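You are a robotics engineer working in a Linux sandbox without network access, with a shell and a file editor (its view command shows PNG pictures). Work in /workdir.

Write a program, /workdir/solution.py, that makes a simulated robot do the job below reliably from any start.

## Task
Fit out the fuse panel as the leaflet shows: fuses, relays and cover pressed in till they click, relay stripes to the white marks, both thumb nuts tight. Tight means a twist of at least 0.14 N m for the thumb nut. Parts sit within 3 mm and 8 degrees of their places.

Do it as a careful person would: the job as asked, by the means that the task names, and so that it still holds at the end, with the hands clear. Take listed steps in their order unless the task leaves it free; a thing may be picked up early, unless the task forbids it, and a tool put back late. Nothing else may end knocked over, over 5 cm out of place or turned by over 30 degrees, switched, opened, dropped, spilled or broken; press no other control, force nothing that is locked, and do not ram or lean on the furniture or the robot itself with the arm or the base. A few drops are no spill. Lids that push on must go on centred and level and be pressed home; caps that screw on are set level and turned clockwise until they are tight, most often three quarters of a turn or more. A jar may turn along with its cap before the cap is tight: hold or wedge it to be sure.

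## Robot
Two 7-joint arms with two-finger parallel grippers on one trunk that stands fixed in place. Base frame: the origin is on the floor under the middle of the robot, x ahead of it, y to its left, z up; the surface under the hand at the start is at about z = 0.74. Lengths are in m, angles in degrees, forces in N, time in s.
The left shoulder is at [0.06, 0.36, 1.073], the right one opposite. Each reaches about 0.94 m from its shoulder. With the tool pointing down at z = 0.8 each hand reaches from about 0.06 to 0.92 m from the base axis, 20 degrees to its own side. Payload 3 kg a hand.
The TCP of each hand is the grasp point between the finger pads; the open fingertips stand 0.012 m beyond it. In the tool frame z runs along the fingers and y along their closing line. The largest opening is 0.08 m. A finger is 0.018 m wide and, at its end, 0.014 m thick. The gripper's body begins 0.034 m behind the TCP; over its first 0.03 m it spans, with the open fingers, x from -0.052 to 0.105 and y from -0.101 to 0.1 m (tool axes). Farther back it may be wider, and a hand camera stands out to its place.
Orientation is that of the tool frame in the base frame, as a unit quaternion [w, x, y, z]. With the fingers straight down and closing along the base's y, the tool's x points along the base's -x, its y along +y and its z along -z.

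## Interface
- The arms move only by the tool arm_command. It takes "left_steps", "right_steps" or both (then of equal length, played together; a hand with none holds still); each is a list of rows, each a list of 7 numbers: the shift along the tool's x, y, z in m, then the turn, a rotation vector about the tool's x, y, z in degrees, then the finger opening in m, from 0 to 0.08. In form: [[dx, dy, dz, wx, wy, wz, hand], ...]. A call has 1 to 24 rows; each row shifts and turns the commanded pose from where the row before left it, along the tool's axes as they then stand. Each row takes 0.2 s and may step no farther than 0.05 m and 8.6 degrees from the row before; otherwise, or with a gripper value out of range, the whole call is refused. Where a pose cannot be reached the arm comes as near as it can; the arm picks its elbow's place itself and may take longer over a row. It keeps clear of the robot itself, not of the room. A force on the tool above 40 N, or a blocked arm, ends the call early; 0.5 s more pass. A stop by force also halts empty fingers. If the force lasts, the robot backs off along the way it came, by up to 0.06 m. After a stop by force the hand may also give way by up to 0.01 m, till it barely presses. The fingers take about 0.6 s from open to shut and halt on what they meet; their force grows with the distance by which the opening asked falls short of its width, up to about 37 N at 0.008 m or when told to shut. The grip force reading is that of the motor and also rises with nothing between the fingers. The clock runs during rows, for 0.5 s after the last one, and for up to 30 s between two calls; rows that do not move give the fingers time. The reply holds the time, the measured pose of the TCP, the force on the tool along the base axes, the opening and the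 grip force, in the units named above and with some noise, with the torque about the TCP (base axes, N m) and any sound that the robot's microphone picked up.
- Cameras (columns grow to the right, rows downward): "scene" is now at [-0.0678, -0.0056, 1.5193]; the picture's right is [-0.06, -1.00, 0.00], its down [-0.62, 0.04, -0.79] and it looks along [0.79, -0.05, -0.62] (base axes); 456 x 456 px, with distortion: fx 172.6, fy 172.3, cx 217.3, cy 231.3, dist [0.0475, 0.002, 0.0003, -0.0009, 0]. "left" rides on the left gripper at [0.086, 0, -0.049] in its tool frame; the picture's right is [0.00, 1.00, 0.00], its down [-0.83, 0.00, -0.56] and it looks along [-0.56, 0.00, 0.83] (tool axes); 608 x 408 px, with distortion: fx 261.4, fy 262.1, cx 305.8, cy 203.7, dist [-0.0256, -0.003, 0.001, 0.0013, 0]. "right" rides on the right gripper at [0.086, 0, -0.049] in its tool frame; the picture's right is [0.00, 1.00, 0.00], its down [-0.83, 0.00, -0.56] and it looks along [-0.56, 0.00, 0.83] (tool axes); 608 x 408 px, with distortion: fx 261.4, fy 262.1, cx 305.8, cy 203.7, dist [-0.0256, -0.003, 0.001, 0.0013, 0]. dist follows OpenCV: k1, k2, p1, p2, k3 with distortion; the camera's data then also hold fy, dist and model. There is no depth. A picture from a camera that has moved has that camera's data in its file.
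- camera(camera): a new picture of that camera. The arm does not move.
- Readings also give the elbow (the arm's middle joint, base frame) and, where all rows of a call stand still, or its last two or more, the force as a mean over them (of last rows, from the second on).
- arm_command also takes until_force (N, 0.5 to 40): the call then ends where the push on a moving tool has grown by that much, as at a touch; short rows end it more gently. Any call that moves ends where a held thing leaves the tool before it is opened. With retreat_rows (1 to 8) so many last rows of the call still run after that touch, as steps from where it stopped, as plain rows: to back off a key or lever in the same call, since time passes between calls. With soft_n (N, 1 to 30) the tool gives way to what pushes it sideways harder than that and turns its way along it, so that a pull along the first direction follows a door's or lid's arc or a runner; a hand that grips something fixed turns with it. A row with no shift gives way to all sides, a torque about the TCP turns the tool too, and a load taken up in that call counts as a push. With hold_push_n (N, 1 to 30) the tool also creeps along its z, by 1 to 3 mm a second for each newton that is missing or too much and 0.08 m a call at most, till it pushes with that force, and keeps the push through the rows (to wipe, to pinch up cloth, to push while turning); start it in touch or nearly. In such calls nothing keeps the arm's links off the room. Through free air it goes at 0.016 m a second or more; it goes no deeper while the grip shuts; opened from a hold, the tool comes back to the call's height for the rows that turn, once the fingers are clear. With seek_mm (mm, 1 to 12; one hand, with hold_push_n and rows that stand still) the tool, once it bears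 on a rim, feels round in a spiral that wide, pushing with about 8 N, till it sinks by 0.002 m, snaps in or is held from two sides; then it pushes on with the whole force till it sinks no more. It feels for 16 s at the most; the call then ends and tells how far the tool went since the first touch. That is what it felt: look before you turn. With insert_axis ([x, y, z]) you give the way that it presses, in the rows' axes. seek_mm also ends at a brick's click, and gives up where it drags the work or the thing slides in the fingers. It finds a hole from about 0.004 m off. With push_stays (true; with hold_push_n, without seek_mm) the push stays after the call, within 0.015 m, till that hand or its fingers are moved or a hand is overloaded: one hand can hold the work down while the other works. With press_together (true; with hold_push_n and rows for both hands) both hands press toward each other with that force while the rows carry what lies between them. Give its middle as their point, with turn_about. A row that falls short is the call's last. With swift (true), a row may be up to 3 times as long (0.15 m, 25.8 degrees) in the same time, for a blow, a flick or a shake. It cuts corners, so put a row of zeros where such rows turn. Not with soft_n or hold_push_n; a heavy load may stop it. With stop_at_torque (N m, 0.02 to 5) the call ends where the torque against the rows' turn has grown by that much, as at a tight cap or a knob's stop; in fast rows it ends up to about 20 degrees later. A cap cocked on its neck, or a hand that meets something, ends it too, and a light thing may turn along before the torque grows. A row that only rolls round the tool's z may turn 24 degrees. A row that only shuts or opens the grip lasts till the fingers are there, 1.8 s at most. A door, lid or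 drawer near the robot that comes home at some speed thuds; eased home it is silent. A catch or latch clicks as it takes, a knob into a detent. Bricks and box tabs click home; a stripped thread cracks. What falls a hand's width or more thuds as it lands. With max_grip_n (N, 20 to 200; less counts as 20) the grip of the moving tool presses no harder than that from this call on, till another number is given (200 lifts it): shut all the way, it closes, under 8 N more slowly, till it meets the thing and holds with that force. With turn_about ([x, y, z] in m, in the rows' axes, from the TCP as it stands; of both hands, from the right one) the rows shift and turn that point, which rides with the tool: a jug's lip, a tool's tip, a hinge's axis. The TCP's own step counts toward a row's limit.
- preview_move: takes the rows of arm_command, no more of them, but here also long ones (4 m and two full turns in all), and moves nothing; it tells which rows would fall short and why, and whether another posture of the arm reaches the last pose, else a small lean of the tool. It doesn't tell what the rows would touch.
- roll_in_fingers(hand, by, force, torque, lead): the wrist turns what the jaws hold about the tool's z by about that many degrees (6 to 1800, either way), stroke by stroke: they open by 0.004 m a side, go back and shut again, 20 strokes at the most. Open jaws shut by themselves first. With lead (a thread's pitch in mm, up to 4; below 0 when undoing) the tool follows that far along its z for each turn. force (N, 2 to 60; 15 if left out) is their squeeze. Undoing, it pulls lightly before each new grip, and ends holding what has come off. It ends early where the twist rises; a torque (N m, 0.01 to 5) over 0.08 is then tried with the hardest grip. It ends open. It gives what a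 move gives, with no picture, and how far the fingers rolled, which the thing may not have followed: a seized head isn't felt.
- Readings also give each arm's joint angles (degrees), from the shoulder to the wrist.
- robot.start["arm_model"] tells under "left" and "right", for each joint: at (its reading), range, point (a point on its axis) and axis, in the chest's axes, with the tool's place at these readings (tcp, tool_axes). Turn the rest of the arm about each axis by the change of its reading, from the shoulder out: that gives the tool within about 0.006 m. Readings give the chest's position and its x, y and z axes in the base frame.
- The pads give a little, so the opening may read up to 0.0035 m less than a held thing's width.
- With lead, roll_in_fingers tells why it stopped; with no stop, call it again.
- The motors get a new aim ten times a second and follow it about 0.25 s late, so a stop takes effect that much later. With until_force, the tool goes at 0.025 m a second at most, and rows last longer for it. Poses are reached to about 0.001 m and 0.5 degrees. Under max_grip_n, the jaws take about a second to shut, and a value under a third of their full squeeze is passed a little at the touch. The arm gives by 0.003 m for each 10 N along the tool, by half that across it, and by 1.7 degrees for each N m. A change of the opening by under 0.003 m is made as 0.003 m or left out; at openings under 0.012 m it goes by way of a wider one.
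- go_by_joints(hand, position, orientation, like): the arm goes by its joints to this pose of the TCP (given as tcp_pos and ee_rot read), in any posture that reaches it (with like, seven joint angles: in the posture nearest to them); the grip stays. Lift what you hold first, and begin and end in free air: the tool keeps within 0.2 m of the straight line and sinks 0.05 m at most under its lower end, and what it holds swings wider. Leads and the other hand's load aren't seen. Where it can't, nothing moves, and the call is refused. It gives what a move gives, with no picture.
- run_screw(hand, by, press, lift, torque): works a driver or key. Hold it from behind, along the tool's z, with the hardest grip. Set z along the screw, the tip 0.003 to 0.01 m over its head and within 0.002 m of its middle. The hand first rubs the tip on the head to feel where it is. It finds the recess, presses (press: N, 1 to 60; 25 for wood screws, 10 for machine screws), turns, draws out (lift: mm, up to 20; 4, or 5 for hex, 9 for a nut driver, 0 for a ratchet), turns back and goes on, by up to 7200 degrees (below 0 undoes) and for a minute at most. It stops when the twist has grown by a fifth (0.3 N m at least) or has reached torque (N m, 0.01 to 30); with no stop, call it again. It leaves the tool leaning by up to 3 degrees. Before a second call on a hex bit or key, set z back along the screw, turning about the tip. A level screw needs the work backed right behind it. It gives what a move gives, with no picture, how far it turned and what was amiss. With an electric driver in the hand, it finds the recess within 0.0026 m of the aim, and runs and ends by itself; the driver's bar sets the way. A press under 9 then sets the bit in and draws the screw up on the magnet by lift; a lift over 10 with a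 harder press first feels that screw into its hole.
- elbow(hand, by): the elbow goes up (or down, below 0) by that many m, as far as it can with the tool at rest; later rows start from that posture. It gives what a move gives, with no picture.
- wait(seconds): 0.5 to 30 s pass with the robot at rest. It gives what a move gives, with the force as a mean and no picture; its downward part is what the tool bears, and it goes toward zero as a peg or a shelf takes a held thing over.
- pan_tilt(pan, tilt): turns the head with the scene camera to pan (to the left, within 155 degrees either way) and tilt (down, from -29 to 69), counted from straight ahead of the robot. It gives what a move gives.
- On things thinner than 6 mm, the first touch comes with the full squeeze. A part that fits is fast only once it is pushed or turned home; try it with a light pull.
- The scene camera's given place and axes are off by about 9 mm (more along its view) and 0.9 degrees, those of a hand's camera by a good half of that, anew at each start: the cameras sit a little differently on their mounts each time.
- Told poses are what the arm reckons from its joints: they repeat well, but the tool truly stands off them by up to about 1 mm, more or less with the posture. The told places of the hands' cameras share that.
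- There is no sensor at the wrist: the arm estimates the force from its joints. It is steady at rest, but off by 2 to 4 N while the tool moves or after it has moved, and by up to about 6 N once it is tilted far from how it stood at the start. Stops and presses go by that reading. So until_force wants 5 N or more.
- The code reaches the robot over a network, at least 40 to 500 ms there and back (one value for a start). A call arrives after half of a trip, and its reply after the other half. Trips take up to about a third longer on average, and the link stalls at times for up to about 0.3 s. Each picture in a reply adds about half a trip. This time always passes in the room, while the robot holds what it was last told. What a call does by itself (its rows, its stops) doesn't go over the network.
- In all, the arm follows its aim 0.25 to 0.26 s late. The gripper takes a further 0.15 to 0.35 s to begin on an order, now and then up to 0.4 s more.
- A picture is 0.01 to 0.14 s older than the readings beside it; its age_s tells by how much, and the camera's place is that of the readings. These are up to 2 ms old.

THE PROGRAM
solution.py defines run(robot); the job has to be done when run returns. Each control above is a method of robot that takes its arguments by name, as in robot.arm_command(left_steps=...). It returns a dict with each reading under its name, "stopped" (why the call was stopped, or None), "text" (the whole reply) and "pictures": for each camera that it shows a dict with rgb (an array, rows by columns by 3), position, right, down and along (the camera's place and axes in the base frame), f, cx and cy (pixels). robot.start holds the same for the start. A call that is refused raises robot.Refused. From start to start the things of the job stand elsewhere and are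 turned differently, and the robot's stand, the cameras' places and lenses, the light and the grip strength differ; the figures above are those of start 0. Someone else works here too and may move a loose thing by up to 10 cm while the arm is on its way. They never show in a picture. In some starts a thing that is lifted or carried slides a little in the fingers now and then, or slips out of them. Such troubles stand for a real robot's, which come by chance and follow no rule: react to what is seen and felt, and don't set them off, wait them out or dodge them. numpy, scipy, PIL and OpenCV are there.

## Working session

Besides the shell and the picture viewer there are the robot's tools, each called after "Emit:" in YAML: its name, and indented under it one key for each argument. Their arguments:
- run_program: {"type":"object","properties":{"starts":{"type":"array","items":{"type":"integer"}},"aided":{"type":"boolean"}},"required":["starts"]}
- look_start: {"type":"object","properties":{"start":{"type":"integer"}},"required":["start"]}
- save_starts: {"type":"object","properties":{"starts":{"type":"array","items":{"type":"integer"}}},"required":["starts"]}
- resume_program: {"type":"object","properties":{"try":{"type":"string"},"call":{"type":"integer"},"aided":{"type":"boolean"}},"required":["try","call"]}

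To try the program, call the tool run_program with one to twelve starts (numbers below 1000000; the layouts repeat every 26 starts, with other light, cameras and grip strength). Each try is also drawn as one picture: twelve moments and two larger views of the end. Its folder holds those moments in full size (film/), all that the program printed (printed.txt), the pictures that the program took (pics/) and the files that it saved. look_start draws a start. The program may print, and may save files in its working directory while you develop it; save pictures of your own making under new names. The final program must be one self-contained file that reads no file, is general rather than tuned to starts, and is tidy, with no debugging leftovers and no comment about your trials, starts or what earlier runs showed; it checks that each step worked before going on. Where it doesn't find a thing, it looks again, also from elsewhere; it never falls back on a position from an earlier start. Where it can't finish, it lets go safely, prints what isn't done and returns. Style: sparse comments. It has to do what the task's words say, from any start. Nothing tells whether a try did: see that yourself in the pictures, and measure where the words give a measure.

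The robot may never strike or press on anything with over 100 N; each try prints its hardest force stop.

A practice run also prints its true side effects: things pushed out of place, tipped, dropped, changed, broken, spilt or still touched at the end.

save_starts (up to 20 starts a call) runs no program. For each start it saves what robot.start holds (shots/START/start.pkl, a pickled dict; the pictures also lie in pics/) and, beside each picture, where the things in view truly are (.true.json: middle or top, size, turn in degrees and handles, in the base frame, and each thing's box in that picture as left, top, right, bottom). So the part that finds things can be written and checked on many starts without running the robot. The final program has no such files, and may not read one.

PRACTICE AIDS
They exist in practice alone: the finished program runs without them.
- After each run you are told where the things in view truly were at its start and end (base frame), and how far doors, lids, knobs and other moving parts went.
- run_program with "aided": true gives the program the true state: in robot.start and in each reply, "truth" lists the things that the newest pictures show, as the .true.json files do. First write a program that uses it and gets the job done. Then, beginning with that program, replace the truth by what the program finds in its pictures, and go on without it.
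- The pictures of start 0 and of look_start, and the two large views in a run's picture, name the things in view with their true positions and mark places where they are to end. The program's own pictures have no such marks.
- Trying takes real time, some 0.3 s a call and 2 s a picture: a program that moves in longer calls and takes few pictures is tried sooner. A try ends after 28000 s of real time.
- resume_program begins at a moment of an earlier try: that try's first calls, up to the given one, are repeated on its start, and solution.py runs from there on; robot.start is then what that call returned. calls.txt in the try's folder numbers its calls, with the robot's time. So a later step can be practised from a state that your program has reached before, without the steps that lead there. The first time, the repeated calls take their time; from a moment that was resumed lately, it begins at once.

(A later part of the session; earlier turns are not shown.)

```bash
cd /workdir; cat src/d_view.py; cat dev/hooks.py dev/log.py dev/ov.py dev/dry.py dev/ed.py
```

```text
# ---------------------------------------------------------------- pictures

def placement(picture):
    axes = frame(np.transpose([picture['right'], picture['down'], picture['along']]))
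    return shift(picture['position']) @ spin(rotation_vector(axes))


def ramp(value, start, end):
    return np.clip((value - start) / (end - start), 0, 1)


class Camera:
    def __init__(self, picture, tool):
        self.told = inverse(tool) @ placement(picture)
        self.mount = self.told
        self.tint = np.ones(3, np.float32)

    def balance(self, views):
        whites = np.array([view.white() for view in views if view.camera is self]).reshape(-1, 3)
        if len(whites):
            self.tint = np.median(whites / whites.mean(1, keepdims=True), 0).astype(np.float32)


class View:
    """One picture of a hand camera, with the place it was taken from."""

    def __init__(self, picture, camera, opening):
        self.camera, self.opening = camera, opening
        self.tool = placement(picture) @ inverse(camera.told)
        self.rgb = picture['rgb'].astype(np.float32) / 255
        self.focal = np.array([picture['f'], picture.get('fy', picture['f'])])
        self.centre = np.array([picture['cx'], picture['cy']])
        self.dist = picture.get('dist', np.zeros(5))
        self.fingers = finger_boxes(opening).at(self.tool)
        self.maps = {}

    @property
    def pose(self):
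        return self.tool @ self.camera.mount

    def project(self, points, pose=None):
        local = carry(inverse(self.pose if pose is None else pose), points)
        depth = np.maximum(local[..., 2], 1e-4)
        x, y = local[..., 0] / depth, local[..., 1] / depth
        k1, k2, p1, p2, k3 = self.dist
        r2 = np.minimum(x * x + y * y, 3)
        gain = 1 + r2 * (k1 + r2 * (k2 + r2 * k3)) + 2 * (p1 * y + p2 * x)
        return np.stack([x * gain + p2 * r2, y * gain + p1 * r2], -1) * self.focal + self.centre

    def sample(self, image, points):
        pixels = self.project(points).astype(np.float32)
        count = pixels.size // 2
        padded = np.zeros((count // 512 + 1, 512, 2), np.float32)
        padded.ravel()[:2 * count] = pixels.ravel()
        values = cv2.remap(image, padded, None, cv2.INTER_LINEAR, borderMode=cv2.BORDER_REPLICATE)
        return values.reshape(-1, *image.shape[2:])[:count].reshape(pixels.shape[:-1] + image.shape[2:])

    def frames(self, points, margin=3):
        pixels = self.project(points)
        return ((pixels > margin) & (pixels < np.array(self.rgb.shape[1::-1]) - 1 - margin)).all(-1)

    def sees(self, points, screens=Boxes()):
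        flat = np.reshape(points, (-1, 3))
        clear, screens = self.frames(flat), screens + self.fingers
        for batch in np.array_split(np.flatnonzero(clear), 1 + len(flat) // 8000):
            clear[batch] = ~screens.hide(flat[batch], spot(self.pose)).any(0)
        return clear.reshape(np.shape(points)[:-1])

    def grain(self, point):
        """Size of a pixel at that point."""
        return length(point - spot(self.pose)) / self.focal[0]

    def white(self):
        """Colour of the bright, grey part of the picture, which is the table."""
        pixels = self.rgb[::4, ::4].reshape(-1, 3)
        level = pixels.min(1)
        low, high = np.percentile(level, [55, 85])
        return np.median(pixels[(level >= low) & (level <= high)], 0)

    def hsv(self):
        balanced = cv2.GaussianBlur(self.rgb, (0, 0), 0.7) / self.camera.tint
        return cv2.cvtColor(balanced / (self.white() / self.camera.tint).mean(), cv2.COLOR_RGB2HSV)

    def paint_map(self, name):
        if name not in self.maps:
            hue, saturation, value = cv2.split(self.hsv())
            middle, spread, saturations, values = PAINTS[name]
            match = ramp(np.abs((hue - middle + 180) % 360 - 180), spread + 8, spread)
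            for channel, (a, b, c, d) in ((saturation, saturations), (value, values)):
                match = match * ramp(channel, a, b) * ramp(channel, d, c)
            self.maps[name] = np.maximum(np.uint8(255 * match), self.paint_map(ALSO[name]) if name in ALSO else 0)
        return self.maps[name]

    def paint(self, name, points):
        """How well the picture fits that paint at the points, from 0 to 1."""
        return self.sample(self.paint_map(name), points) / 255


# Hue and its spread; then saturation and brightness, each as: none, full, full, none.
PAINTS = {
    'black': (0, 180, (-1, 0, 2, 3), (-1, 0, 0.22, 0.42)),
    'glossy black': (0, 180, (-1, 0, 0.3, 0.5), (-1, 0, 0.38, 0.55)),
    'white': (0, 180, (-1, 0, 0.15, 0.35), (0.3, 0.55, 3, 4)),
    'glass': (198, 12, (0.04, 0.08, 0.22, 0.32), (0.3, 0.5, 3, 4)),
    'red': (358, 6, (0.22, 0.45, 2, 3), (0.12, 0.25, 3, 4)),
    'orange': (23, 5, (0.35, 0.6, 2, 3), (0.35, 0.7, 3, 4)),
    'shaded orange': (13, 7, (0.5, 0.7, 2, 3), (0.03, 0.08, 0.7, 0.9)),
    'yellow': (51, 5, (0.25, 0.5, 2, 3), (0.2, 0.45, 3, 4)),
    'shaded yellow': (43, 5, (0.55, 0.75, 2, 3), (0.04, 0.12, 0.7, 0.9)),
    'green': (135, 15, (0.12, 0.3, 2, 3), (0.08, 0.18, 3, 4)),
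    'blue': (221, 10, (0.3, 0.55, 2, 3), (0.06, 0.16, 3, 4)),
    'brown': (19, 5, (0.2, 0.42, 2, 3), (0.03, 0.08, 0.65, 0.9)),
    'copper': (22, 6, (0.3, 0.55, 2, 3), (0.15, 0.3, 3, 4)),
    'brass': (40, 6, (0.45, 0.68, 2, 3), (0.08, 0.2, 3, 4)),
    'glint': (52, 10, (0.15, 0.28, 0.6, 0.75), (0.95, 1.1, 3, 4)),
    'blade': (36, 7, (0.25, 0.5, 2, 3), (0.08, 0.25, 3, 4)),
    'wood': (33, 9, (0.15, 0.3, 2, 3), (0.1, 0.25, 3, 4)),
}
ALSO = {'shaded orange': 'orange', 'shaded yellow': 'yellow', 'glossy black': 'black', 'brass': 'glint',
        'blade': 'glint'}


class Overhead:
    """Maps of paints on level planes over the table, agreed between several views."""

    def __init__(self, views, table, screens=Boxes(), cell=0.003, centre=(0.65, 0.0), half=(0.38, 0.63)):
        self.views, self.table, self.screens, self.cell = views, table, screens, cell
        self.xs, self.ys = centre[0] + span(half[0], cell), centre[1] + span(half[1], cell)
        self.weights, self.gaps = functools.cache(self.weights), functools.cache(self.gaps)

    def points(self, height):
        return grid(self.xs, self.ys, [self.table + height]).reshape(len(self.xs), -1, 3)

    def weights(self, height):
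        points = self.points(height)
        return [np.float32(np.maximum(unit(spot(view.pose) - points)[..., 2] - 0.45, 0))
                * cv2.erode(np.uint8(view.sees(points, self.screens)), np.ones((5, 5))) for view in self.views]

    def gaps(self, height, boxes):
        return np.float32([boxes.clearance(row) for row in self.points(height)])

    def heat(self, paint, height):
        points, weights = self.points(height), self.weights(round(height, 2))
        total = np.zeros(points.shape[:2], np.float32)
        for view, weight in zip(self.views, weights):
            total[weight > 0] += weight[weight > 0] * view.paint(paint, points[weight > 0])
        return total / (sum(weights) + 0.03)

    def locate(self, pieces, height, yaws, taken=Boxes(), rim=0.012):
        """Level pose at which the pieces best cover their paints, clear of the given boxes; how well."""
        allowed = self.gaps(max(height, 2 * MM), taken) > 0
        heats = [allowed * self.heat(piece.paint, height + piece.centre[2] + piece.half[2]) for piece in pieces]
        steps = span(max(length(np.abs(p.centre[:2]) + p.half[:2]) for p in pieces) + 2 * rim, self.cell)
        best = -np.inf, None
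        for yaw in yaws:
            local, response = carry(turn(Z, -yaw), grid(steps, steps, [0])), 0
            for piece, heat in zip(pieces, heats):
                excess = (np.abs(local - piece.centre) - piece.half)[:, :2].max(1).reshape(len(steps), -1)
                inside, around = excess < 0, (excess > 0) & (excess < rim)
                kernel = inside / inside.sum() - around / around.sum()
                response += cv2.filter2D(heat, -1, kernel, borderType=cv2.BORDER_CONSTANT) / len(pieces)
            i, j = np.unravel_index(response.argmax(), response.shape)
            if response[i, j] > best[0]:
                best = response[i, j], shift([self.xs[i], self.ys[j], self.table + height]) @ turn(Z, yaw)
        return best[::-1]

    def blobs(self, paint, height, taken):
        """Places clear of the boxes where a patch of the paint stands out, the clearest first."""
        heat = self.heat(paint, height) * (self.gaps(height, taken) > (height > 0.02) * 0.006)
        inner, outer = (cv2.GaussianBlur(heat, (0, 0), size / self.cell) for size in (0.006, 0.02))
        response = inner - outer
        peaks = (response == cv2.dilate(response, np.ones((7, 7)))) & (response > 0.1)
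        return self.points(height)[peaks][np.argsort(-response[peaks])]


def find_edges(view, shape, poses, reach, screens):
    """Along each contour normal: the offset to the likeliest edge and how strong that is."""
    k, e, points, normals = shape.outline(poses, spot(view.pose))
    shown = view.sees(points + 0.8 * MM * normals, screens)
    k, e, points, normals = k[shown], e[shown], points[shown], normals[shown]
    step = max(0.5 * view.grain(spot(poses[0])), reach / 12)
    offsets = span(max(reach, 2 * step) + 2 * step, step)
    line = points[:, None] + offsets[:, None] * normals[:, None]
    colours = view.sample(view.rgb, line)
    level = 0.15 + 0.5 * (colours[:, 2:] + colours[:, :-2]).max(-1) / 2
    strength = length(colours[:, 2:] - colours[:, :-2]) / level
    for paint in set(shape.paints) - {''}:
        own = shape.paints[shape.owner[e]] == paint
        match = np.pad(view.paint(paint, line[own]), ((0, 0), (3, 3)), 'edge')
        strength[own] *= 0.25 + 0.75 * ramp(match[:, :-8] - match[:, 8:], 0, 0.5)
    inner = strength[:, 1:-1]
    crest = (inner >= strength[:, :-2]) & (inner >= strength[:, 2:])
    best = (inner * crest * np.exp(-0.5 * (offsets[2:-2] / max(reach, 2 * step)) ** 2)).argmax(1)
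    left, top, right = (strength[np.arange(len(best)), best + i] for i in range(3))
    fraction = np.clip(0.5 * (right - left) / np.maximum(2 * top - left - right, 1e-6), -0.5, 0.5)
    top = top * crest.any(1)
    return k, e, points, normals, offsets[best + 2] + fraction * step, top / (top + 0.15)


def align(views, shape, poses, slack, reaches, screens=Boxes(), axes=np.eye(4), floor=None):
    """Draw the poses' contours onto the pictures' edges. Slack: m and degrees, along the given axes."""
    basis = np.kron(np.eye(2), axes[:3, :3])
    prior = basis @ np.diag(np.r_[slack[:3], np.radians(slack[3:])] ** -2.0) @ basis.T
    first = poses = np.reshape(poses, (-1, 4, 4))
    for reach in reaches:
        drift = np.hstack([spot(poses) - spot(first), rotation_vector(poses @ inverse(first))])
        matrix, pull = np.tile(prior, (len(poses), 1, 1)), -drift @ prior
        for view in views:
            k, e, points, normals, offset, strength = find_edges(view, shape, poses, reach, screens)
            grain = np.hypot(view.grain(spot(poses[0])), 0.4 * MM)
            weight = strength ** 2 * shape.size[e] / (4 * MM) / grain ** 2
            weight /= 1 + (offset / (0.35 * reach + 0.3 * grain)) ** 2
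            slope = np.hstack([normals, np.cross(points - spot(poses)[k], normals)])
            share = (k == np.arange(len(poses))[:, None]) * weight
            matrix += (share @ (slope[:, :, None] * slope[:, None]).reshape(-1, 36)).reshape(-1, 6, 6)
            pull += share @ (slope * offset[:, None])
        if floor is not None:
            corners = carry(poses, shape.corners)
            lowest = corners[np.arange(len(poses)), corners[..., 2].argmin(1)]
            slope = np.hstack([np.tile(Z, (len(poses), 1)), np.cross(lowest - spot(poses), Z)])
            gap = floor - lowest[:, 2]
            weight = np.where(gap > 0, 0.5 * MM, 1.5 * MM - 0.5 * gap)[:, None] ** -2.0
            matrix += weight[..., None] * slope[:, :, None] * slope[:, None]
            pull += weight * slope * gap[:, None]
        step = np.linalg.solve(matrix, pull[..., None])[..., 0]
        poses = frame((spin(step[:, 3:]) @ poses)[:, :3, :3], spot(poses) + step[:, :3])
    return poses


def rate(views, shape, poses, screens=Boxes()):
    """Evidence for each pose from edges and paints; near 1 for a perfect match, below 0 for none."""
    count, (edges, fill) = len(poses), np.zeros((2, len(poses)))
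    body = shape.pieces[0].half
    girth, area = 8 * length(body) / 3 ** 0.5 * 1.3, 2 * (body * np.roll(body, 1)).sum()
    for view in views:
        grain = np.hypot(view.grain(spot(poses[0])), 0.6 * MM)
        k, e, points, normals, offset, strength = find_edges(view, shape, poses, 1.5 * grain, screens)
        spill = view.paint(shape.paints[0].removeprefix('glossy '), points + 3 * grain * normals)
        support = strength / (1 + (offset / grain) ** 2) - 0.3 - 0.5 * spill * (shape.owner[e] == 0)
        edges += np.bincount(k, shape.size[e] * support, count) / girth
        k, f, points, areas = shape.surface(poses, spot(view.pose))
        areas = areas * view.sees(points, screens) / area * np.where(shape.face_owner[f] == 0, 1, 2)
        for paint in set(shape.paints) - {''}:
            own = shape.paints[shape.face_owner[f]] == paint
            fill += np.bincount(k[own], areas[own] * (view.paint(paint, points[own]) - 0.5), count)
    return (edges + fill) / len(views)


# ---------------------------------------------------------------- the panel's lettering

def ink_map(view, panel, xs, ys):
    points = carry(panel, grid(xs, ys, [PLATE_TOP * MM]))
    return view.sample(view.rgb, points).min(-1).reshape(len(xs), len(ys)), points.reshape(len(xs), -1, 3)


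def match_lettering(view, panel, cell=0.001):
    """Where the labels seem to lie in this view, when the panel is only roughly known."""
    xs, ys = np.arange(-0.1, 0.12, cell), np.arange(-0.215, 0.145, cell)
    ink, points = ink_map(view, panel, xs, ys)
    ink = cv2.morphologyEx(ink, cv2.MORPH_TOPHAT, np.ones((7, 7))) * view.sees(points)
    ink = cv2.GaussianBlur(np.minimum(ink, 0.35), (0, 0), 1.5).astype(np.float32)
    margin, best = 32, (-np.inf, None)
    for yaw, scale in itertools.product(span(9, 1.5), (0.97, 1.0, 1.03)):
        centres = carry(turn(Z, yaw), LABEL_SPOTS * [scale, scale, 1])
        template = np.zeros((len(xs) - 2 * margin, len(ys) - 2 * margin), np.float32)
        for centre, half in zip(centres, LABELS[:, 2:]):
            gap = np.maximum(np.abs(xs[margin:-margin, None] - centre[0]) - half[0],
                             np.abs(ys[margin:-margin] - centre[1]) - half[1])
            template += (gap < -0.003) * 2.0 - (gap < 0.001)
        response = cv2.matchTemplate(ink, template, cv2.TM_CCORR)
        peak = np.unravel_index(response.argmax(), response.shape)
        if response[peak] > best[0]:
            best = response[peak], centres + np.r_[np.subtract(peak, margin) * cell, 0]
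    return best[1]


def read_labels(view, panel, centres, screens):
    """Indices of the labels in plain sight and the pixels of their centres."""
< truncated lines 280-283 >
...creens).all() or unit(spot(view.pose) - inked[0])[2] < 0.45:
            continue
        for _ in range(4):
            xs, ys = centre[0] + span(half[0], 0.3 * MM), centre[1] + span(half[1], 0.3 * MM)
            grey = ink_map(view, panel, xs, ys)[0]
            dark, light = np.percentile(grey, [20, 95])
            ink = np.clip((grey - dark) / (light - dark + 1e-6) - 0.2, 0, 0.7) + 1e-9
            centre = np.array([ink.sum(1) @ xs / ink.sum(), ink.sum(0) @ ys / ink.sum(), centre[2]])
        if light - dark > 0.15 and ink[[0, -1]].mean(1).max() < 0.03 and ink[:, [0, -1]].mean(0).max() < 0.08:
            found.append((i, *view.project(carry(panel, centre))))
    found = np.reshape(found, (-1, 3))
    return found[:, 0].astype(int), found[:, 1:]


def adjust(views, readings, panel, mount_slack):
    """Fit the cameras' mounts and the panel's pose to the labels read in the views."""
    cameras = list(dict.fromkeys(view.camera for view in views))
    slack = np.r_[0.03, 0.03, 0.01, 0.1, np.tile([mount_slack] * 3 + [0.015] * 3, len(cameras)),
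                  np.full(3 * len(views), 0.5 * MM)]

    def unpack(scaled):
        place, mounts, sways = np.split(scaled * slack, [4, 4 + 6 * len(cameras)])
        return (panel @ shift(place[:3]) @ spin(place[3] * Z),
                [c.mount @ shift(m[:3]) @ spin(m[3:]) for c, m in zip(cameras, mounts.reshape(-1, 6))],
                shift(sways.reshape(-1, 3)))

    def misses(scaled):
        pose, mounts, sways = unpack(scaled)
        spots = carry(pose, LABEL_SPOTS)
        errors = np.concatenate([
            view.project(spots[index], sway @ view.tool @ mounts[cameras.index(view.camera)]) - pixels
            for view, (index, pixels), sway in zip(views, readings, sways)]).ravel() / 0.2
        return np.r_[errors / (1 + (errors / 2) ** 2) ** 0.25, scaled]

    result = least_squares(misses, np.zeros(len(slack)), method='lm', max_nfev=12 * len(slack))
    pose, mounts, _ = unpack(result.x)
    for camera, mount in zip(cameras, mounts):
        camera.mount = mount
    return pose, 0.2 * np.median(np.abs(result.fun[:-len(slack)]))


def panel_offset(view, panel, screens):
    """How far the panel seems to stand off its place, which shows the arm's own error at this pose."""
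    index, pixels = read_labels(view, panel, LABEL_SPOTS, screens)
    spots = carry(panel, LABEL_SPOTS[index])

    def misses(scaled):
        return np.r_[(view.project(spots + scaled * MM) - pixels).ravel() / 0.4, scaled / [1, 1, 0.7]]

    return least_squares(misses, np.zeros(3), loss='soft_l1').x * MM


def pad_offset(views):
    """How far the finger pads seem to stand off their place in these views of one camera and opening."""
    still = copy.copy(views[0])
    still.rgb, still.maps = np.median([view.rgb for view in views], 0), {}
    still.tool, still.fingers = np.eye(4), Boxes()
    shape = pads(np.mean([view.opening for view in views]))
    return spot(align([still], shape, np.eye(4), [0.01] * 3 + [0.001] * 3, np.array([3, 2, 1.5, 1, 1]) * MM)[0])


def calibrate(views, panel):
    """Set the cameras' mounts by the panel's lettering and the finger pads; the panel's exact pose."""
    near = [view for view in views
            if view.sees(carry(panel, LABEL_SPOTS)).sum() >= 6 and view.grain(spot(panel)) < 1.45 * MM]
    readings = [read_labels(view, panel, match_lettering(view, panel), Boxes()) for view in near]
    if sum(len(index) for index, _ in readings) < 20:
        raise Setback("the panel's lettering could not be read")
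    panel, _ = adjust(near, readings, panel, 0.008)
    for mount_slack in (0.008, 1e-4):
        readings = [read_labels(view, panel, LABEL_SPOTS, PANEL.boxes.at(panel)) for view in near]
        panel, miss = adjust(near, readings, panel, mount_slack)
        for camera in {view.camera for view in near if mount_slack > MM}:
            camera.mount = shift(-pad_offset([view for view in views if view.camera is camera])) @ camera.mount
    if miss > 0.15 or len({view.camera for view, (index, _) in zip(near, readings) if len(index) >= 10}) < 2:
        for view in views:
            view.camera.mount = view.camera.told
        raise Setback('the cameras could not be calibrated')
    return panel

def _hooks(log):
    import functools, sys
    g = globals(); log.views = []; log.events = []
    def fmt(v):
        if isinstance(v, Part):
            p = v.pose; return f"<{v.kind.name} m{v.merit:.2f} {np.round(spot(p)*1e3,1).tolist()} z{np.round(p[:3,2],2).tolist()} x{np.round(p[:3,0],2).tolist()} w{v.width*1e3:.1f}>"
        if isinstance(v, Grasp): return f"G(s{v.score:.1f} {v.arm.side} {fmt(v.tool)} open{v.opening*1e3:.0f} {fmt(v.load)})"
        if isinstance(v, Arm): return v.side
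        if isinstance(v, (Seat, Kind)): return v.name
        if isinstance(v, np.ndarray) and v.shape == (4, 4): return f"T({np.round(spot(v)*1e3,1).tolist()} yaw{heading(-v[:3,0]):.0f} tilt{degrees_from(-v[2,2]):.0f})"
        if isinstance(v, np.ndarray) and v.size == 3: return str(np.round(v*1e3,2).tolist())
        if isinstance(v, (float, np.floating)): return f'{v:.4f}'
        if isinstance(v, (bool, np.bool_, int, str, type(None))): return str(v)
        return ''
    def wrap(owner, name, enter=False):
        f = owner[name] if isinstance(owner, dict) else owner.__dict__[name]
        static = isinstance(f, staticmethod); f = f.__func__ if static else f
        def w(*a, **k):
            args = ' '.join(filter(None, map(fmt, a)))
            if enter: log.note('>>', name, args)
            n = log.n; t = _time.process_time()
            try: r = f(*a, **k)
            except Setback as e:
                if not hasattr(e, 'seen'):
                    e.seen = 1; log.note('!! SETBACK in', name, args, ':', e); log.events.append(f"{log.job.todo[0].name if log.job.todo else ''}@{len(log.calls)} {name}: {e}")
                raise
            if not enter or r is not None: log.note('<<', name, '' if enter else args, '=', fmt(r))
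            if name in ('find_held', 'follow') and r is not None: log.views.append((name, a[0].n, a[0].pose, a[0].opening, r.kind.name, a[0].tool @ r.pose if name == 'find_held' else r.pose, r.merit, a[1].pose))
            if name == 'inspect' and r is not None:
                for v in log.last[-2:]: log.views.append((name, v.n, v.pose, v.opening, r.kind.name, r.pose, r.merit, a[1].pose))
            if name == 'survey' and log.job.surveys == 1: log.job.todo = [SEATS[i] for i in _SUBSET]
            if name in ('survey', 'fit'): dump()
            if name == 'survey': log.note('   stock', *[fmt(p) + '\n' for p in log.job.bench.loose])
            if name in ('lay_down','drag'): log.events.append(name[:4])
            if name == 'survey' and log.job.surveys > 1: log.events.append('survey')
            return r
        if isinstance(owner, dict): owner[name] = w
        else: setattr(owner, name, staticmethod(w) if static else w)
    def dump():
        j = log.job; b = j.bench
        log.states.append(dict(call=len(log.calls), panel=b.panel, stands=(b.stands.poses, b.stands.halves), leaflet=(b.leaflet.poses, b.leaflet.halves), loose=[(p.kind.name, p.pose, p.merit) for p in b.loose], todo=len(j.todo), fitted=[(p.kind.name, p.pose) for p in b.fitted], mounts={a.side: (a.camera.told, a.camera.mount, a.camera.tint) for a in j.arms}))
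        _pickle.dump((log.states, log.views), open('dev.pkl', 'wb'))
    log.states = []; log.last = []; log.dump = dump
    for n in 'survey inspect drag pick lay_down hand_over press_in lay_link start_thread screw_on fit put_aside stand_down prod'.split(): wrap(Job, n, True)
    for n in ('find_held', 'follow', 'panel_offset', 'calibrate'): wrap(g, n)
    wrap(Bench, 'identify') if 0 else None
    grasp = Planner.grasp
    def grasp2(s, part, seat=None, failed=None):
        r = grasp(s, part, seat, failed or ())
        if failed is not None: log.note('   grasp', fmt(r))
        return r
    Planner.grasp = grasp2
    look = Arm.look
    def look2(s):
        v = look(s); v.n = log.n - 1; log.last = log.last[-2:] + [v]; return v
    Arm.look = look2
    init = Job.__init__
    def init2(s, robot): log.job = s; init(s, robot)
    Job.__init__ = init2
    def finish():
        j = log.job; dump(); print('EV', '; '.join(log.events)[:900])
        if j.bench.panel is not None:
            a = j.arms[1]
            for d, yaw, pitch in ((0.2, 0, 0), (0.2, 110, -15)):
                j.bring(a, aimed(a, carry(j.bench.panel, [.03, -.03, .04]), d + .03, yaw, pitch)); a.grip(.08); a.look()
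            j.park(a)
    log.finish = finish


# ---- development logging (never part of the final program)
import pickle as _pickle, time as _time, traceback as _tb
class _Logged:
    def __init__(s, robot):
        s._r = robot; s.start = robot.start; s.Refused = robot.Refused; s.calls = []; s.n = 0; s.t = 0
        s.f = open('trace.txt', 'w'); s.t0 = _time.time()
        _pickle.dump(robot.start, open('start.pkl', 'wb'))
    def note(s, *a):
        print(f'[{len(s.calls)}]', *a, file=s.f, flush=True)
    def __getattr__(s, name):
        def call(**k):
            try:
                r = getattr(s._r, name)(**k)
            except s.Refused as e:
                s.note('REFUSED', name, str(e)[:300]); raise
            rec = {a: b for a, b in r.items() if a != 'pictures'}
            rec['call'] = name; rec['args'] = k
            if name == 'camera':
                p = dict(r['pictures'][k['camera']]); p.pop('rgb'); rec['picture'] = p; rec['n'] = s.n
                _pickle.dump(r['pictures'][k['camera']], open(f'p{s.n:03d}.pkl', 'wb'))
                s.calls.append(rec); s.note('  picture', s.n, k['camera']); s.n += 1
            else:
                h = k.get('hand') or ('left' if 'left_steps' in k else 'right')
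                txt = ' | '.join(l for l in r['text'].split('\n') if not l.startswith(('left_', 'right_', 'chest', 'head', 'time_s', 'left joints', 'right joints', 'stops so far')))
                rows = k.get(h + '_steps', [])
                opt = {a: b for a, b in k.items() if not a.endswith('_steps') and a not in ('hand', 'position', 'orientation', 'like')}
                s.calls.append(rec)
                s.note(' ', name[:6], h[0], len(rows), rows[-1][6] if rows else '', opt or '', 't', r.get('time_s'), r.get(h + '_tcp_pos'), 'F', r.get(h + '_force'), 'Mz', r.get(h + '_moment', [0] * 3)[2], 'w', r.get(h + '_grip_width'),
                       'q', [round(v) for v in r.get(h + '_joint angles', [])], ('like ' + str([round(v) for v in k['like']])) if 'like' in k else '', txt.replace('the commanded pose now lies on the row','').replace('the force on the tool changed by as much as was asked','FORCE')[:200])
            return r
        return call
_run = run
def run(robot):
    global _LOG
    _LOG = _Logged(robot)
    try:
        _hooks(_LOG) if '_hooks' in globals() else None
        _run(_LOG)
        _LOG.finish() if '_hooks' in globals() else None
    except Exception:
        _LOG.note(_tb.format_exc()); print(_tb.format_exc()[-900:]); _LOG.dump() if '_hooks' in globals() else None
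    finally:
        _LOG.note('real', round(_time.time() - _LOG.t0), 'cpu', round(_time.process_time()))
        _pickle.dump(_LOG.calls, open('calls.pkl', 'wb')); _LOG.f.close()
"""ov.py run n... : overlay fitted contours on logged views"""
from data import *
exec(source())
KINDS={k.name:k for k in [*FUSES.values(),*RELAYS.values(),THUMB_NUT,MAIN_LINK,FUSE_COVER]}
def load(run): return pickle.load(open(f'/workdir/runs/{run}/dev.pkl','rb'))
class Cam: pass
def view(run,n,states=None):
    states=states or load(run)[0]; cs=calls(run); i=[i for i,c in enumerate(cs) if c.get('n')==n][0]; c=dict(cs[i-1]); c.update(cs[i]); side=c['args']['camera']
    cam=Camera.__new__(Camera); cam.told,cam.mount,cam.tint=states[-1]['mounts'][side]
    v=View(pic(run,n),cam,c[side+'_grip_width']); v.call=c; return v
def tile(v,kind,poses,size=330,half=None,text=''):
    c=v.project(spot(poses[0])); half=half or (np.linalg.norm(kind.shape.corners,axis=1).max()+.006)/v.grain(spot(poses[0])); s=size/2/half
    M=np.array([[-s,0,size/2+s*c[0]],[0,-s,size/2+s*c[1]]])
    im=cv2.warpAffine((v.rgb[...,::-1]**.75*255).astype('u1'),M,(size,size),flags=cv2.INTER_CUBIC)
    for P,col in zip(poses,[(0,0,255),(0,255,0),(255,255,0)]):
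        k,e,p,nn=kind.shape.outline(P[None],spot(v.pose)); p=p[v.sees(p)]
        for u in v.project(p)@M[:,:2].T+M[:,2]: cv2.circle(im,tuple(np.round(u*16).astype(int)),20,col,-1,cv2.LINE_AA,4)
    cv2.putText(im,text,(3,14),0,.45,(255,0,255),1); return im
def sheet(ims,cols=4,out='/workdir/tmp/o.png'):
    while len(ims)%cols: ims.append(np.zeros_like(ims[0]))
    cv2.imwrite(out,np.vstack([np.hstack(ims[i:i+cols]) for i in range(0,len(ims),cols)]))
if __name__=='__main__':
    ims=[]; run=sys.argv[1]
    for a in sys.argv[2:]:
        if ':' in a: run,a=a.split(':')
        states,views=load(run)
        for name,n,cp,op,kn,P,m,prior in views:
            if n==int(a):
                v=view(run,n,states); ims.append(tile(v,KINDS[kn],[P],text=f'{n} {name} {m:.2f}'))
    sheet(ims,min(4,len(ims)))
"""dry.py runs...: survey stock vs truth, and planner scores offline"""
from acc import *
class R:
    def __init__(s,run): s.start=start(run)
def bench_of(run,i=0):
    d=load(run)[0][i]; b=Bench(d['panel'],d['panel'][2,3]); b.stands=Boxes(*d['stands']); b.rest=Boxes(b.stands.poses[-2:],b.stands.halves[-2:]); b.leaflet=Boxes(*d['leaflet'])
    b.loose=[Part(KINDS[n],P,m) for n,P,m in d['loose']]; b.fitted=[Part(KINDS[n],P) for n,P in d.get('fitted',[])]
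    r=R(run); st=dict(r.start); arms=[Arm(r,h,st) for h in('left','right')]
    for a in arms: a.camera.told,a.camera.mount,a.camera.tint=d['mounts'][a.side]
    return b,Planner(b,arms),arms
if __name__=='__main__':
  for run in sys.argv[1:]:
    b,pl,arms=bench_of(run); T=truth(int(run.split('start')[1])%26); row=[]; used=set()
    for p in b.loose:
        c=[t for t in T if t['name']==p.kind.name]; m=middle(p.kind,p.pose); tt=min(c,key=lambda t:length(t['centre']-m)); d=length(tt['centre']-m)*1e3
        if d<15: used.add(id(tt))
        seat=[s for s in SEATS if s.kind is p.kind][0]; g=pl.grasp(p,seat); on=g is not None and pl.can_finish(g.arm,g.load,seat)
        if d>3 or p.merit<.7 or not on or g.score<1.5: row.append(f"{p.kind.name} {np.round(m[:2]*100).astype(int)} m{p.merit:.2f} d{d:.1f} "+(f"s{g.score:.1f}{'' if on else ' lay'}" if g else 'NOGRASP'))
    row+=[f"MISSED {t['name']} {t['centre']}" for t in T if id(t) not in used]
    print(run,len(b.loose),' | '.join(row),flush=True)
A,B,C,D,E,F,G=['/workdir/src/'+f for f in('a_head.py','b_arm.py','c_shapes.py','d_view.py','e_find.py','f_plan.py','g_job.py')]
def sub(p,a,b):
    s=open(p).read(); assert s.count(a)==1,(p,s.count(a),a); open(p,'w').write(s.replace(a,b))
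def between(p,a,b,new):
    s=open(p).read(); i=s.index(a); j=s.index(b,i+1); open(p,'w').write(s[:i]+new+s[j:])
```

```bash
cd /workdir; cat src/c_shapes.py; grep -nE '>>|<<|!!|grasp' runs/022_start22/trace.txt | sed -n 1,400p | cut -c1-170 | grep -nE 'inspect|!!|survey' | head -80
```

```text
# ---------------------------------------------------------------- shapes

class Boxes:
    """A set of oriented boxes."""

    def __init__(self, poses=(), halves=()):
        self.poses, self.halves = np.reshape(poses, (-1, 4, 4)), np.reshape(halves, (-1, 1, 3))
        self.back = inverse(self.poses)

    def __add__(self, other):
        return Boxes(np.vstack([self.poses, other.poses]), np.vstack([self.halves, other.halves]))

    def at(self, pose):
        return Boxes(pose @ self.poses, self.halves)

    def near(self, point, radius):
        keep = self.distances(point)[:, 0] < radius
        return Boxes(self.poses[keep], self.halves[keep])

    @staticmethod
    def outside(points, half):
        x, y, z = np.moveaxis(np.abs(points) - half, -1, 0)
        beyond = np.sqrt(np.maximum(x, 0) ** 2 + np.maximum(y, 0) ** 2 + np.maximum(z, 0) ** 2)
        return beyond + np.minimum(np.maximum(np.maximum(x, y), z), 0)

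    def distances(self, points):
        return self.outside(carry(self.back, np.reshape(points, (-1, 3))), self.halves)

    def gaps(self, poses, cloud, limit=0.05):
        """For each pose of a cloud of points, its least distance to the boxes, up to the limit."""
        gaps, middle = np.full(len(poses), limit), cloud.mean(0)
        nearby = self.distances(carry(poses, middle)) < length(cloud - middle).max() + limit
        for back, half, near in zip(self.back, self.halves, nearby):
            gaps[near] = np.minimum(gaps[near], self.outside(carry(back @ poses[near], cloud), half).min(1))
        return gaps

    def clearance(self, points):
        return self.distances(points).min(0, initial=1.0).reshape(np.shape(points)[:-1])

    def hide(self, points, eyes):
        """For each box, which of the points it hides from the eyes."""
        origin = carry(self.back, points)
        ray = carry(self.back, np.reshape(eyes, (-1, 3))) - origin + 1e-12
        first, second = (-self.halves - origin) / ray, (self.halves - origin) / ray
        enter, leave = np.minimum(first, second).max(-1), np.maximum(first, second).min(-1)
        return (enter < leave) & (leave > 0) & (enter < 1)

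    def corners(self):
        return carry(self.poses, grid(*[[-1, 1]] * 3) * self.halves)

    def skin(self, pitch):
        """Points along the boxes' edges and over their far faces."""
        clouds = []
        for pose, half in zip(self.poses, self.halves[:, 0]):
            points = grid(*[np.linspace(-1, 1, int(np.ceil(2 * h / pitch)) + 1) for h in half])
            clouds.append(carry(pose, points[((np.abs(points) == 1).sum(1) > 1) | (points[:, 2] == 1)] * half))
        return np.vstack(clouds)


class Piece:
    """A box or upright cylinder, in mm, with rounded edges and the paint that it shows."""

    def __init__(self, xs, ys, zs, paint=None, radius=0.0, sides=4):
        low, high = np.sort([xs, ys, zs]).T * MM
        self.centre, self.half = (low + high) / 2, (high - low) / 2
        self.paint, self.radius, self.sides = paint, radius * MM, sides

    def edges(self, pitch):
        """Rows of point, normal of one face, normal of the other face, length stood for."""
        half = self.half - self.radius
        angle = (np.arange(self.sides) + 0.5) * 2 * np.pi / self.sides
        ring = np.c_[np.cos(angle), np.sin(angle), 0 * angle] * half / np.cos(np.pi / self.sides)
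        normals = unit(np.cross(np.roll(ring, -1, 0) - ring, Z))
        rows = []
        for i, corner in enumerate(ring):
            lines = [(corner - half * Z, corner + half * Z, normals[i], normals[i - 1])]
            lines += [(corner + half * up, ring[(i + 1) % self.sides] + half * up, normals[i], up) for up in (Z, -Z)]
            for a, b, one, other in lines:
                count = int(np.ceil(length(b - a) / pitch)) if length(b - a) > 1.2 * MM else 0
                rows += [[*self.centre + a + (b - a) * (k + 0.5) / count, *one, *other, length(b - a) / count]
                         for k in range(count)]
        return np.array(rows)

    def faces(self):
        """Rows of point, normal, area stood for."""
        rows = []
        for axis, side in itertools.product(range(3), (1, -1)):
            normal, across = side * np.eye(3)[axis], np.delete(np.eye(3) * self.half, axis, 0)
            area = 4 * length(across).prod()
            if self.paint and length(across).min() > MM and (self.sides == 4 or axis == 2):
                spots = grid(*[[-0.6, 0, 0.6] if length(a) > 6 * MM else [-0.4, 0.4] for a in across]) @ across
                rows += [[*self.centre + normal * self.half + p, *normal, area / len(spots)] for p in spots]
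        return np.reshape(rows, (-1, 7))


class Shape:
    """Pieces that make a thing; the first is its body."""

    def __init__(self, *pieces, pitch=4.0):
        self.pieces = pieces
        self.boxes = boxes_of(pieces)
        edges = [p.edges(pitch * MM) for p in pieces]
        self.owner = np.repeat(np.arange(len(pieces)), [len(e) for e in edges])
        self.points, self.one, self.other, size = np.split(np.vstack(edges), [3, 6, 9], 1)
        self.size, self.radius = size[:, 0], np.array([p.radius for p in pieces])[self.owner]
        self.corners = self.boxes.corners().reshape(-1, 3)
        faces = [p.faces() for p in pieces]
        self.face_owner = np.repeat(np.arange(len(pieces)), [len(f) for f in faces])
        self.face_points, self.face_normals, self.areas = np.split(np.vstack(faces), [3, 6], 1)
        self.paints = np.array([p.paint or '' for p in pieces])

    def surface(self, poses, eye):
        """Visible face samples of all poses: pose index, sample index, point, area as seen."""
        eyes = carry(inverse(poses), eye)
        facing = (unit(eyes[:, None] - self.face_points) * self.face_normals).sum(-1)
        k, f = np.nonzero(facing > 0.15)
        shown = ~self.boxes.hide(self.face_points[f] + 0.02 * MM * self.face_normals[f], eyes[k]).any(0)
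        k, f = k[shown], f[shown]
        return k, f, carry(poses, self.face_points)[k, f], self.areas[f, 0] * facing[k, f]

    def outline(self, poses, eye):
        """Visible contour samples of all poses: pose index, sample index, point, outward normal."""
        eyes = carry(inverse(poses), eye)
        rays = eyes[:, None] - self.points
        k, e = np.nonzero((rays * self.one).sum(-1) * (rays * self.other).sum(-1) < 0)
        normal = unit(np.cross(np.cross(self.one[e], self.other[e]), rays[k, e]))
        normal *= np.sign((normal * (self.one + self.other)[e]).sum(-1, keepdims=True))
        point = self.points[e] + self.radius[e, None] * normal
        hidden = self.boxes.hide(point + 0.3 * MM * (normal + unit(rays[k, e])), eyes[k])
        hidden[self.owner[e], np.arange(len(e))] = False
        k, e, point, normal = (a[~hidden.any(0)] for a in (k, e, point, normal))
        axes = poses[k, :3, :3]
        return k, e, (axes @ point[..., None])[..., 0] + spot(poses)[k], (axes @ normal[..., None])[..., 0]


def about(centre, size):
    return centre - size / 2, centre + size / 2


def pads(opening):
    """The finger pads, by their outer, lower and far edges; the inner ones are grooved."""
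    inner = opening / MM / 2
    shape = Shape(*[Piece((-8.75, 8.75), (s * inner, s * (inner + 9.3)), (-5.4, 9.6), 'black') for s in (1, -1)],
                  pitch=1.5)
    x, y, z = np.abs(shape.points.T) / MM - [[0], [inner], [0]]
    shape.size *= (x > 8.7) & ((y > 2) & (y < 8) | (y > 9.2) & (z < 7))
    return shape


def boxes_of(pieces):
    return Boxes([shift(p.centre) for p in pieces], [p.half for p in pieces])


def finger_boxes(opening, layers=((9, 0, 14, -5.5, 10), (9.5, 8, 19, -12, -5.5), (10, 12, 25, -19, -12),
                                  (11, 3, 27, -34, -19))):
    return boxes_of([Piece((-x, x), side * (opening / MM / 2 + np.array([a, b])), (top, bottom))
                     for side in (1, -1) for x, a, b, top, bottom in layers])


def cable(width, course):
    """Boxes along a course of x, y and height, in mm."""
    starts, ends = np.array(course[:-1]) * MM, np.array(course[1:]) * MM
    poses = shift((starts + ends) / 2 * [1, 1, 0]) @ turn(Z, heading(ends - starts))
    return Boxes(poses, np.c_[length(ends - starts) / 2, np.full(len(ends), width * MM / 2), (starts + ends)[:, 2] / 2])


def finger_tips(opening):
    return finger_boxes(opening, [(9, 0, 14, 11.9, 12)])


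HAND = boxes_of([Piece((-32, 32), (-101, 101), (-105, -34)), Piece((-52, -32), (-12, 12), (-66, -34)),
                 Piece((32, 105), (-25, 25), (-80, -34))])
WRIST = boxes_of([Piece((-55, 55), (-55, 55), (-280, -105))])

# The panel's frame: on the table under the middle of the fuse block, x away from the robot.
PLATE_TOP = 18
FUSE_SLOTS = [(0, 77 - 22 * i) for i in range(8)]
RELAY_SOCKETS = [(77.2, 77.7 - 50 * i) for i in range(4)]
STUDS = [(8.8, -142.2), (60.8, -142.2)]
PANEL = Shape(
    Piece((-46, 109.5), (-169.5, 109), (0, PLATE_TOP)), Piece((-8, 78), (-156.5, -128), (18, 29), 'red'),
    Piece((-19, 19), (-92, 92), (18, 32)),
    *[Piece(about(x, 30), about(y, 30), (18, 30)) for x, y in RELAY_SOCKETS],
    *[Piece(about(x, 6), about(y, 6), (29, 40)) for x, y in STUDS],
    *[Piece(about(x, 21), ys, (0, 5)) for x in (-22, 84) for ys in ((109, 126), (-187, -169))],
    Piece((139, 168), (93, 132), (0, 16)))
PANEL_MARKS = [PANEL.pieces[1], Piece((-24, 19), (-92, 92), (18, 32), 'black'),
               Piece((57, 92), (-87, 93), (18, 30), 'black')]
LOOM = (cable(11, [(153.5, 93, 10), (154, 0, 9), (152, -45, 8), (143, -90, 8)])
        + cable(7, [(145, -90, 8), (135, -123, 10), (124, -139, 12), (110, -143, 12)])
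        + cable(6, [(139, -85, 8), (128, -103, 11), (110, -111, 12)])
        + cable(34, [(110, 15, 11), (132, 13, 11)]) + cable(22, [(132, 11, 8), (148, -6, 8)]))
# Lettering on the plate: centre of its ink, half height and half width of a window around it.
LABELS = np.array(
    [(-34.8, y, 8, 11) for y in (76.75, 54.85, 32.55, 10.75, -10.95, -33.45, -55.2, -77.45)]
    + [(52.75, 77.9, 7, 20), (52.45, 27.8, 7, 20), (52.45, -22.45, 7, 17), (52.45, -73.0, 7, 20),
       (-24.6, -141.75, 6, 23.5)]) * MM
LABEL_SPOTS = np.c_[LABELS[:, :2], np.full(len(LABELS), PLATE_TOP * MM)]


# Parts have their origin in the body's middle and z pointing the way they go in.
def fuse_shape(colour):
    shape = Shape(Piece((-4, 4), (-14, 14), (-11, 11), colour, 1.4),
                  Piece((-4.5, 4.5), (-14.5, 14.5), (-11, -8), colour, 0.9),
                  *[Piece((-0.5, 0.5), about(y, 8), (11, 22.8)) for y in (8.4, -8.4)])
    shape.size *= np.choose(shape.owner, [1, 0.5 * (shape.points[:, 2] < -9.2 * MM), 2, 2])
    shape.areas[shape.face_owner == 1] *= 0.3
    return shape


def relay_shape(colour):
    blades = [Piece(about(x, 1), about(y, 6.3), (12, 24), 'blade') for x, y in ((6.7, 0), (-6.7, 6.4), (-6.7, -6.4))]
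    return Shape(Piece((-13, 13), (-13, 13), (-12.1, 12.1), colour, 1.2), *blades,
                 Piece((6.5, 11), (-11, 11), (-12.45, -12.4), 'white'))


def hole(x, diameter, z):
    return Piece(about(x, diameter), about(0, diameter), about(z, 0.1), sides=8)


NUT = Shape(Piece((-10.2, 10.2), (-10.2, 10.2), (-4.5, 4.5), 'brass', 0.6, 20),
            Piece((-7, 7), (-7, 7), (4.5, 8.5), sides=12), hole(0, 6.6, -4.55))
LINK = Shape(Piece((-38, 38), (-10, 10), (-1.4, 1.4), 'copper'), hole(26, 7.5, -1.45), hole(-26, 7.5, -1.45))
COVER = Shape(Piece((-96.5, 96.5), (-22.5, 22.5), (-20, 20), 'glass'), pitch=8)
FUSE_RACK = Shape(Piece((-56, 56), (-82, 82), (0, 4), 'wood'),
                  *[Piece(about(x, 39), (-79, 79), (4, 18)) for x in (32, -32)], pitch=12)
RELAY_RACK = Shape(Piece((-56, 56), (-55, 55), (0, 4), 'wood'),
                   *[Piece(about(x, 31), about(y, 30), (4, 17)) for x, y in grid([-32, 32], [-30, 30])], pitch=10)
LINK_REST = Shape(Piece((-50, 50), (-16, 16), (0, 4), 'wood'), Piece((-47, 47), (-7, 7), (4, 14)), pitch=8)

SLOPE = turn(Y, 31)
LEAFLET = boxes_of([Piece((-2, 30), (-211, 211), (0, 315))]).at(SLOPE) + boxes_of(
    [Piece((x, 198), (-211, 211), (0, z)) for x, z in ((0, 8), (60, 100), (120, 200))])
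1:1:[0] >> survey 
4:63:[42] >> inspect <black relay m1.35 [597.0, -479.3, 753.2] z[0.47, -0.88, 0.0] x[0.0, -0.0, -1.0] w0.0>
5:70:[48] << inspect  = <black relay m1.16 [597.6, -477.6, 753.2] z[0.45, -0.89, -0.0] x[-0.0, 0.0, -1.0] w0.0>
15:104:[72] !! SETBACK in press_in left black relay 1 : it slipped out of the fingers
18:108:[73] >> inspect <black relay m1.35 [382.0, -85.4, 753.2] z[0.9, 0.43, 0.0] x[0.0, -0.0, -1.0] w0.0>
19:116:[80] << inspect  = <black relay m1.12 [380.7, -85.3, 753.2] z[0.91, 0.41, 0.0] x[0.0, 0.0, -1.0] w0.0>
34:165:[114] >> inspect <blue relay m1.33 [641.2, -257.5, 755.2] z[0.95, 0.23, 0.2] x[0.2, 0.05, -0.98] w0.0>
35:174:[122] << inspect  = <blue relay m0.83 [640.7, -257.1, 755.5] z[0.96, 0.21, 0.2] x[0.2, 0.02, -0.98] w0.0>
51:226:[158] >> inspect <black relay m0.00 [663.6, 34.6, 740.2] z[0.0, 0.0, 1.0] x[1.0, 0.0, 0.0] w0.0>
52:246:[177] >> survey 
53:321:[236] >> inspect <black relay m0.79 [786.4, 159.0, 752.7] z[0.0, 0.0, 1.0] x[0.96, 0.27, -0.0] w0.0>
54:335:[249] << inspect  = <black relay m0.55 [708.5, 65.6, 782.9] z[0.0, -0.38, -0.93] x[-0.0, -0.93, 0.38] w0.0>
58:349:[259] !! SETBACK in pick <black relay m0.55 [708.5, 65.6, 782.9] z[0.0, -0.38, -0.93] x[-0.0, -0.93, 0.38] w0.0> G(s0.6 left T([708.5, 77.5, 789.9] yaw90 tilt10) open
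61:353:[260] >> inspect <black relay m0.55 [708.5, 65.6, 782.9] z[0.0, -0.38, -0.93] x[-0.0, -0.93, 0.38] w0.0>
62:361:[267] << inspect  = <black relay m0.41 [707.4, 56.4, 770.7] z[0.0, -0.0, 1.0] x[-0.01, -1.0, -0.0] w0.0>
66:377:[279] !! SETBACK in pick <black relay m0.41 [707.4, 56.4, 770.7] z[0.0, -0.0, 1.0] x[-0.01, -1.0, -0.0] w0.0> G(s-0.3 right T([707.4, 55.0, 784.6] yaw90 tilt10) open4
69:381:[280] >> inspect <black relay m0.65 [707.2, 56.5, 770.7] z[0.0, -0.0, 1.0] x[-0.0, -1.0, -0.0] w0.0>
70:400:[298] >> survey 
71:469:[351] >> inspect <black relay m0.70 [786.2, 158.8, 752.6] z[-0.0, -0.0, 1.0] x[0.97, 0.23, 0.0] w0.0>
72:477:[358] << inspect  = <black relay m0.44 [786.0, 159.4, 752.6] z[-0.0, 0.0, 1.0] x[0.96, 0.27, 0.0] w0.0>
83:512:[378] >> inspect <black relay m0.65 [469.3, -55.1, 759.4] z[-0.68, -0.4, 0.62] x[-0.54, -0.3, -0.79] w0.0>
84:520:[385] << inspect  = <black relay m1.16 [457.7, -55.8, 753.2] z[-0.8, -0.6, 0.0] x[0.0, -0.0, -1.0] w0.0>
90:537:[396] !! SETBACK in hand_over right : it slipped out of the fingers
93:541:[397] >> inspect <black relay m0.00 [461.0, -44.5, 740.2] z[0.0, 0.0, 1.0] x[1.0, 0.0, 0.0] w0.0>
94:555:[410] << inspect  = <black relay m0.75 [554.6, -91.9, 753.3] z[0.53, -0.85, 0.0] x[0.85, 0.53, -0.0] w0.0>
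109:603:[443] >> inspect <brown relay m1.36 [821.7, -115.8, 753.2] z[-0.03, 1.0, -0.0] x[0.0, -0.0, -1.0] w0.0>
110:613:[452] << inspect  = <brown relay m1.17 [820.9, -114.4, 753.4] z[-0.02, 1.0, 0.0] x[0.0, 0.0, -1.0] w0.0>
114:628:[463] !! SETBACK in pick <brown relay m1.17 [820.9, -114.4, 753.4] z[-0.02, 1.0, 0.0] x[0.0, 0.0, -1.0] w0.0> G(s2.5 right T([815.9, -114.5, 773.4] yaw1 tilt0) open38
117:632:[464] >> inspect <brown relay m1.17 [820.9, -114.4, 753.4] z[-0.02, 1.0, 0.0] x[0.0, 0.0, -1.0] w0.0>
118:641:[472] << inspect  = <brown relay m1.23 [821.5, -120.4, 753.3] z[0.01, 1.0, 0.0] x[0.0, 0.0, -1.0] w0.0>
126:666:[489] >> inspect <brown relay m0.65 [461.5, -35.8, 754.7] z[-1.0, -0.05, -0.03] x[0.03, -0.01, -1.0] w0.0>
127:674:[496] << inspect  = <brown relay m1.15 [462.4, -35.4, 753.2] z[-1.0, -0.09, -0.0] x[0.0, -0.0, -1.0] w0.0>
142:722:[529] >> inspect <green fuse m1.00 [546.5, 384.2, 744.6] z[-0.96, 0.29, -0.0] x[0.0, -0.0, -1.0] w0.0>
143:730:[536] << inspect  = <green fuse m1.05 [545.1, 384.8, 744.9] z[-0.97, 0.26, 0.0] x[-0.0, -0.0, -1.0] w0.0>
158:778:[569] >> inspect <yellow fuse m1.08 [469.4, 206.6, 744.6] z[-0.95, 0.33, -0.0] x[0.0, -0.0, -1.0] w0.0>
159:787:[577] << inspect  = <yellow fuse m0.97 [468.7, 206.4, 744.8] z[-0.94, 0.34, 0.0] x[-0.0, 0.0, -1.0] w0.0>
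174:835:[610] >> inspect <orange fuse m1.01 [751.4, 141.3, 744.7] z[1.0, -0.04, -0.0] x[-0.0, 0.0, -1.0] w0.0>
175:844:[618] << inspect  = <orange fuse m1.01 [750.9, 141.7, 744.6] z[1.0, -0.02, -0.0] x[-0.0, 0.0, -1.0] w0.0>
190:893:[652] >> inspect <yellow fuse m1.07 [487.7, 262.6, 744.7] z[-0.9, 0.44, -0.0] x[0.0, -0.0, -1.0] w0.0>
191:902:[660] << inspect  = <yellow fuse m0.93 [487.0, 263.3, 744.8] z[-0.91, 0.42, 0.0] x[-0.0, 0.0, -1.0] w0.0>
206:950:[693] >> inspect <blue fuse m0.96 [553.0, 31.0, 744.6] z[-0.96, -0.26, -0.0] x[0.0, -0.0, -1.0] w0.0>
207:959:[701] << inspect  = <blue fuse m0.80 [551.5, 30.6, 744.7] z[-0.97, -0.26, -0.0] x[0.0, 0.0, -1.0] w0.0>
222:1008:[735] >> inspect <green fuse m0.60 [695.1, 176.5, 768.7] z[-0.04, 0.04, -1.0] x[-0.19, 0.98, 0.04] w0.0>
223:1017:[743] >> survey 
224:1068:[785] >> inspect <green fuse m0.71 [695.7, 176.9, 769.0] z[-0.05, 0.02, -1.0] x[-0.22, 0.98, 0.03] w0.0>
225:1076:[792] >> survey 
226:1145:[852] >> inspect <green fuse m0.48 [695.4, 176.6, 768.4] z[-0.04, 0.01, -1.0] x[-0.23, 0.97, 0.02] w0.0>
227:1153:[859] >> survey 
228:1215:[912] >> inspect <green fuse m0.64 [695.1, 176.6, 768.7] z[-0.06, 0.02, -1.0] x[-0.21, 0.98, 0.04] w0.0>
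```

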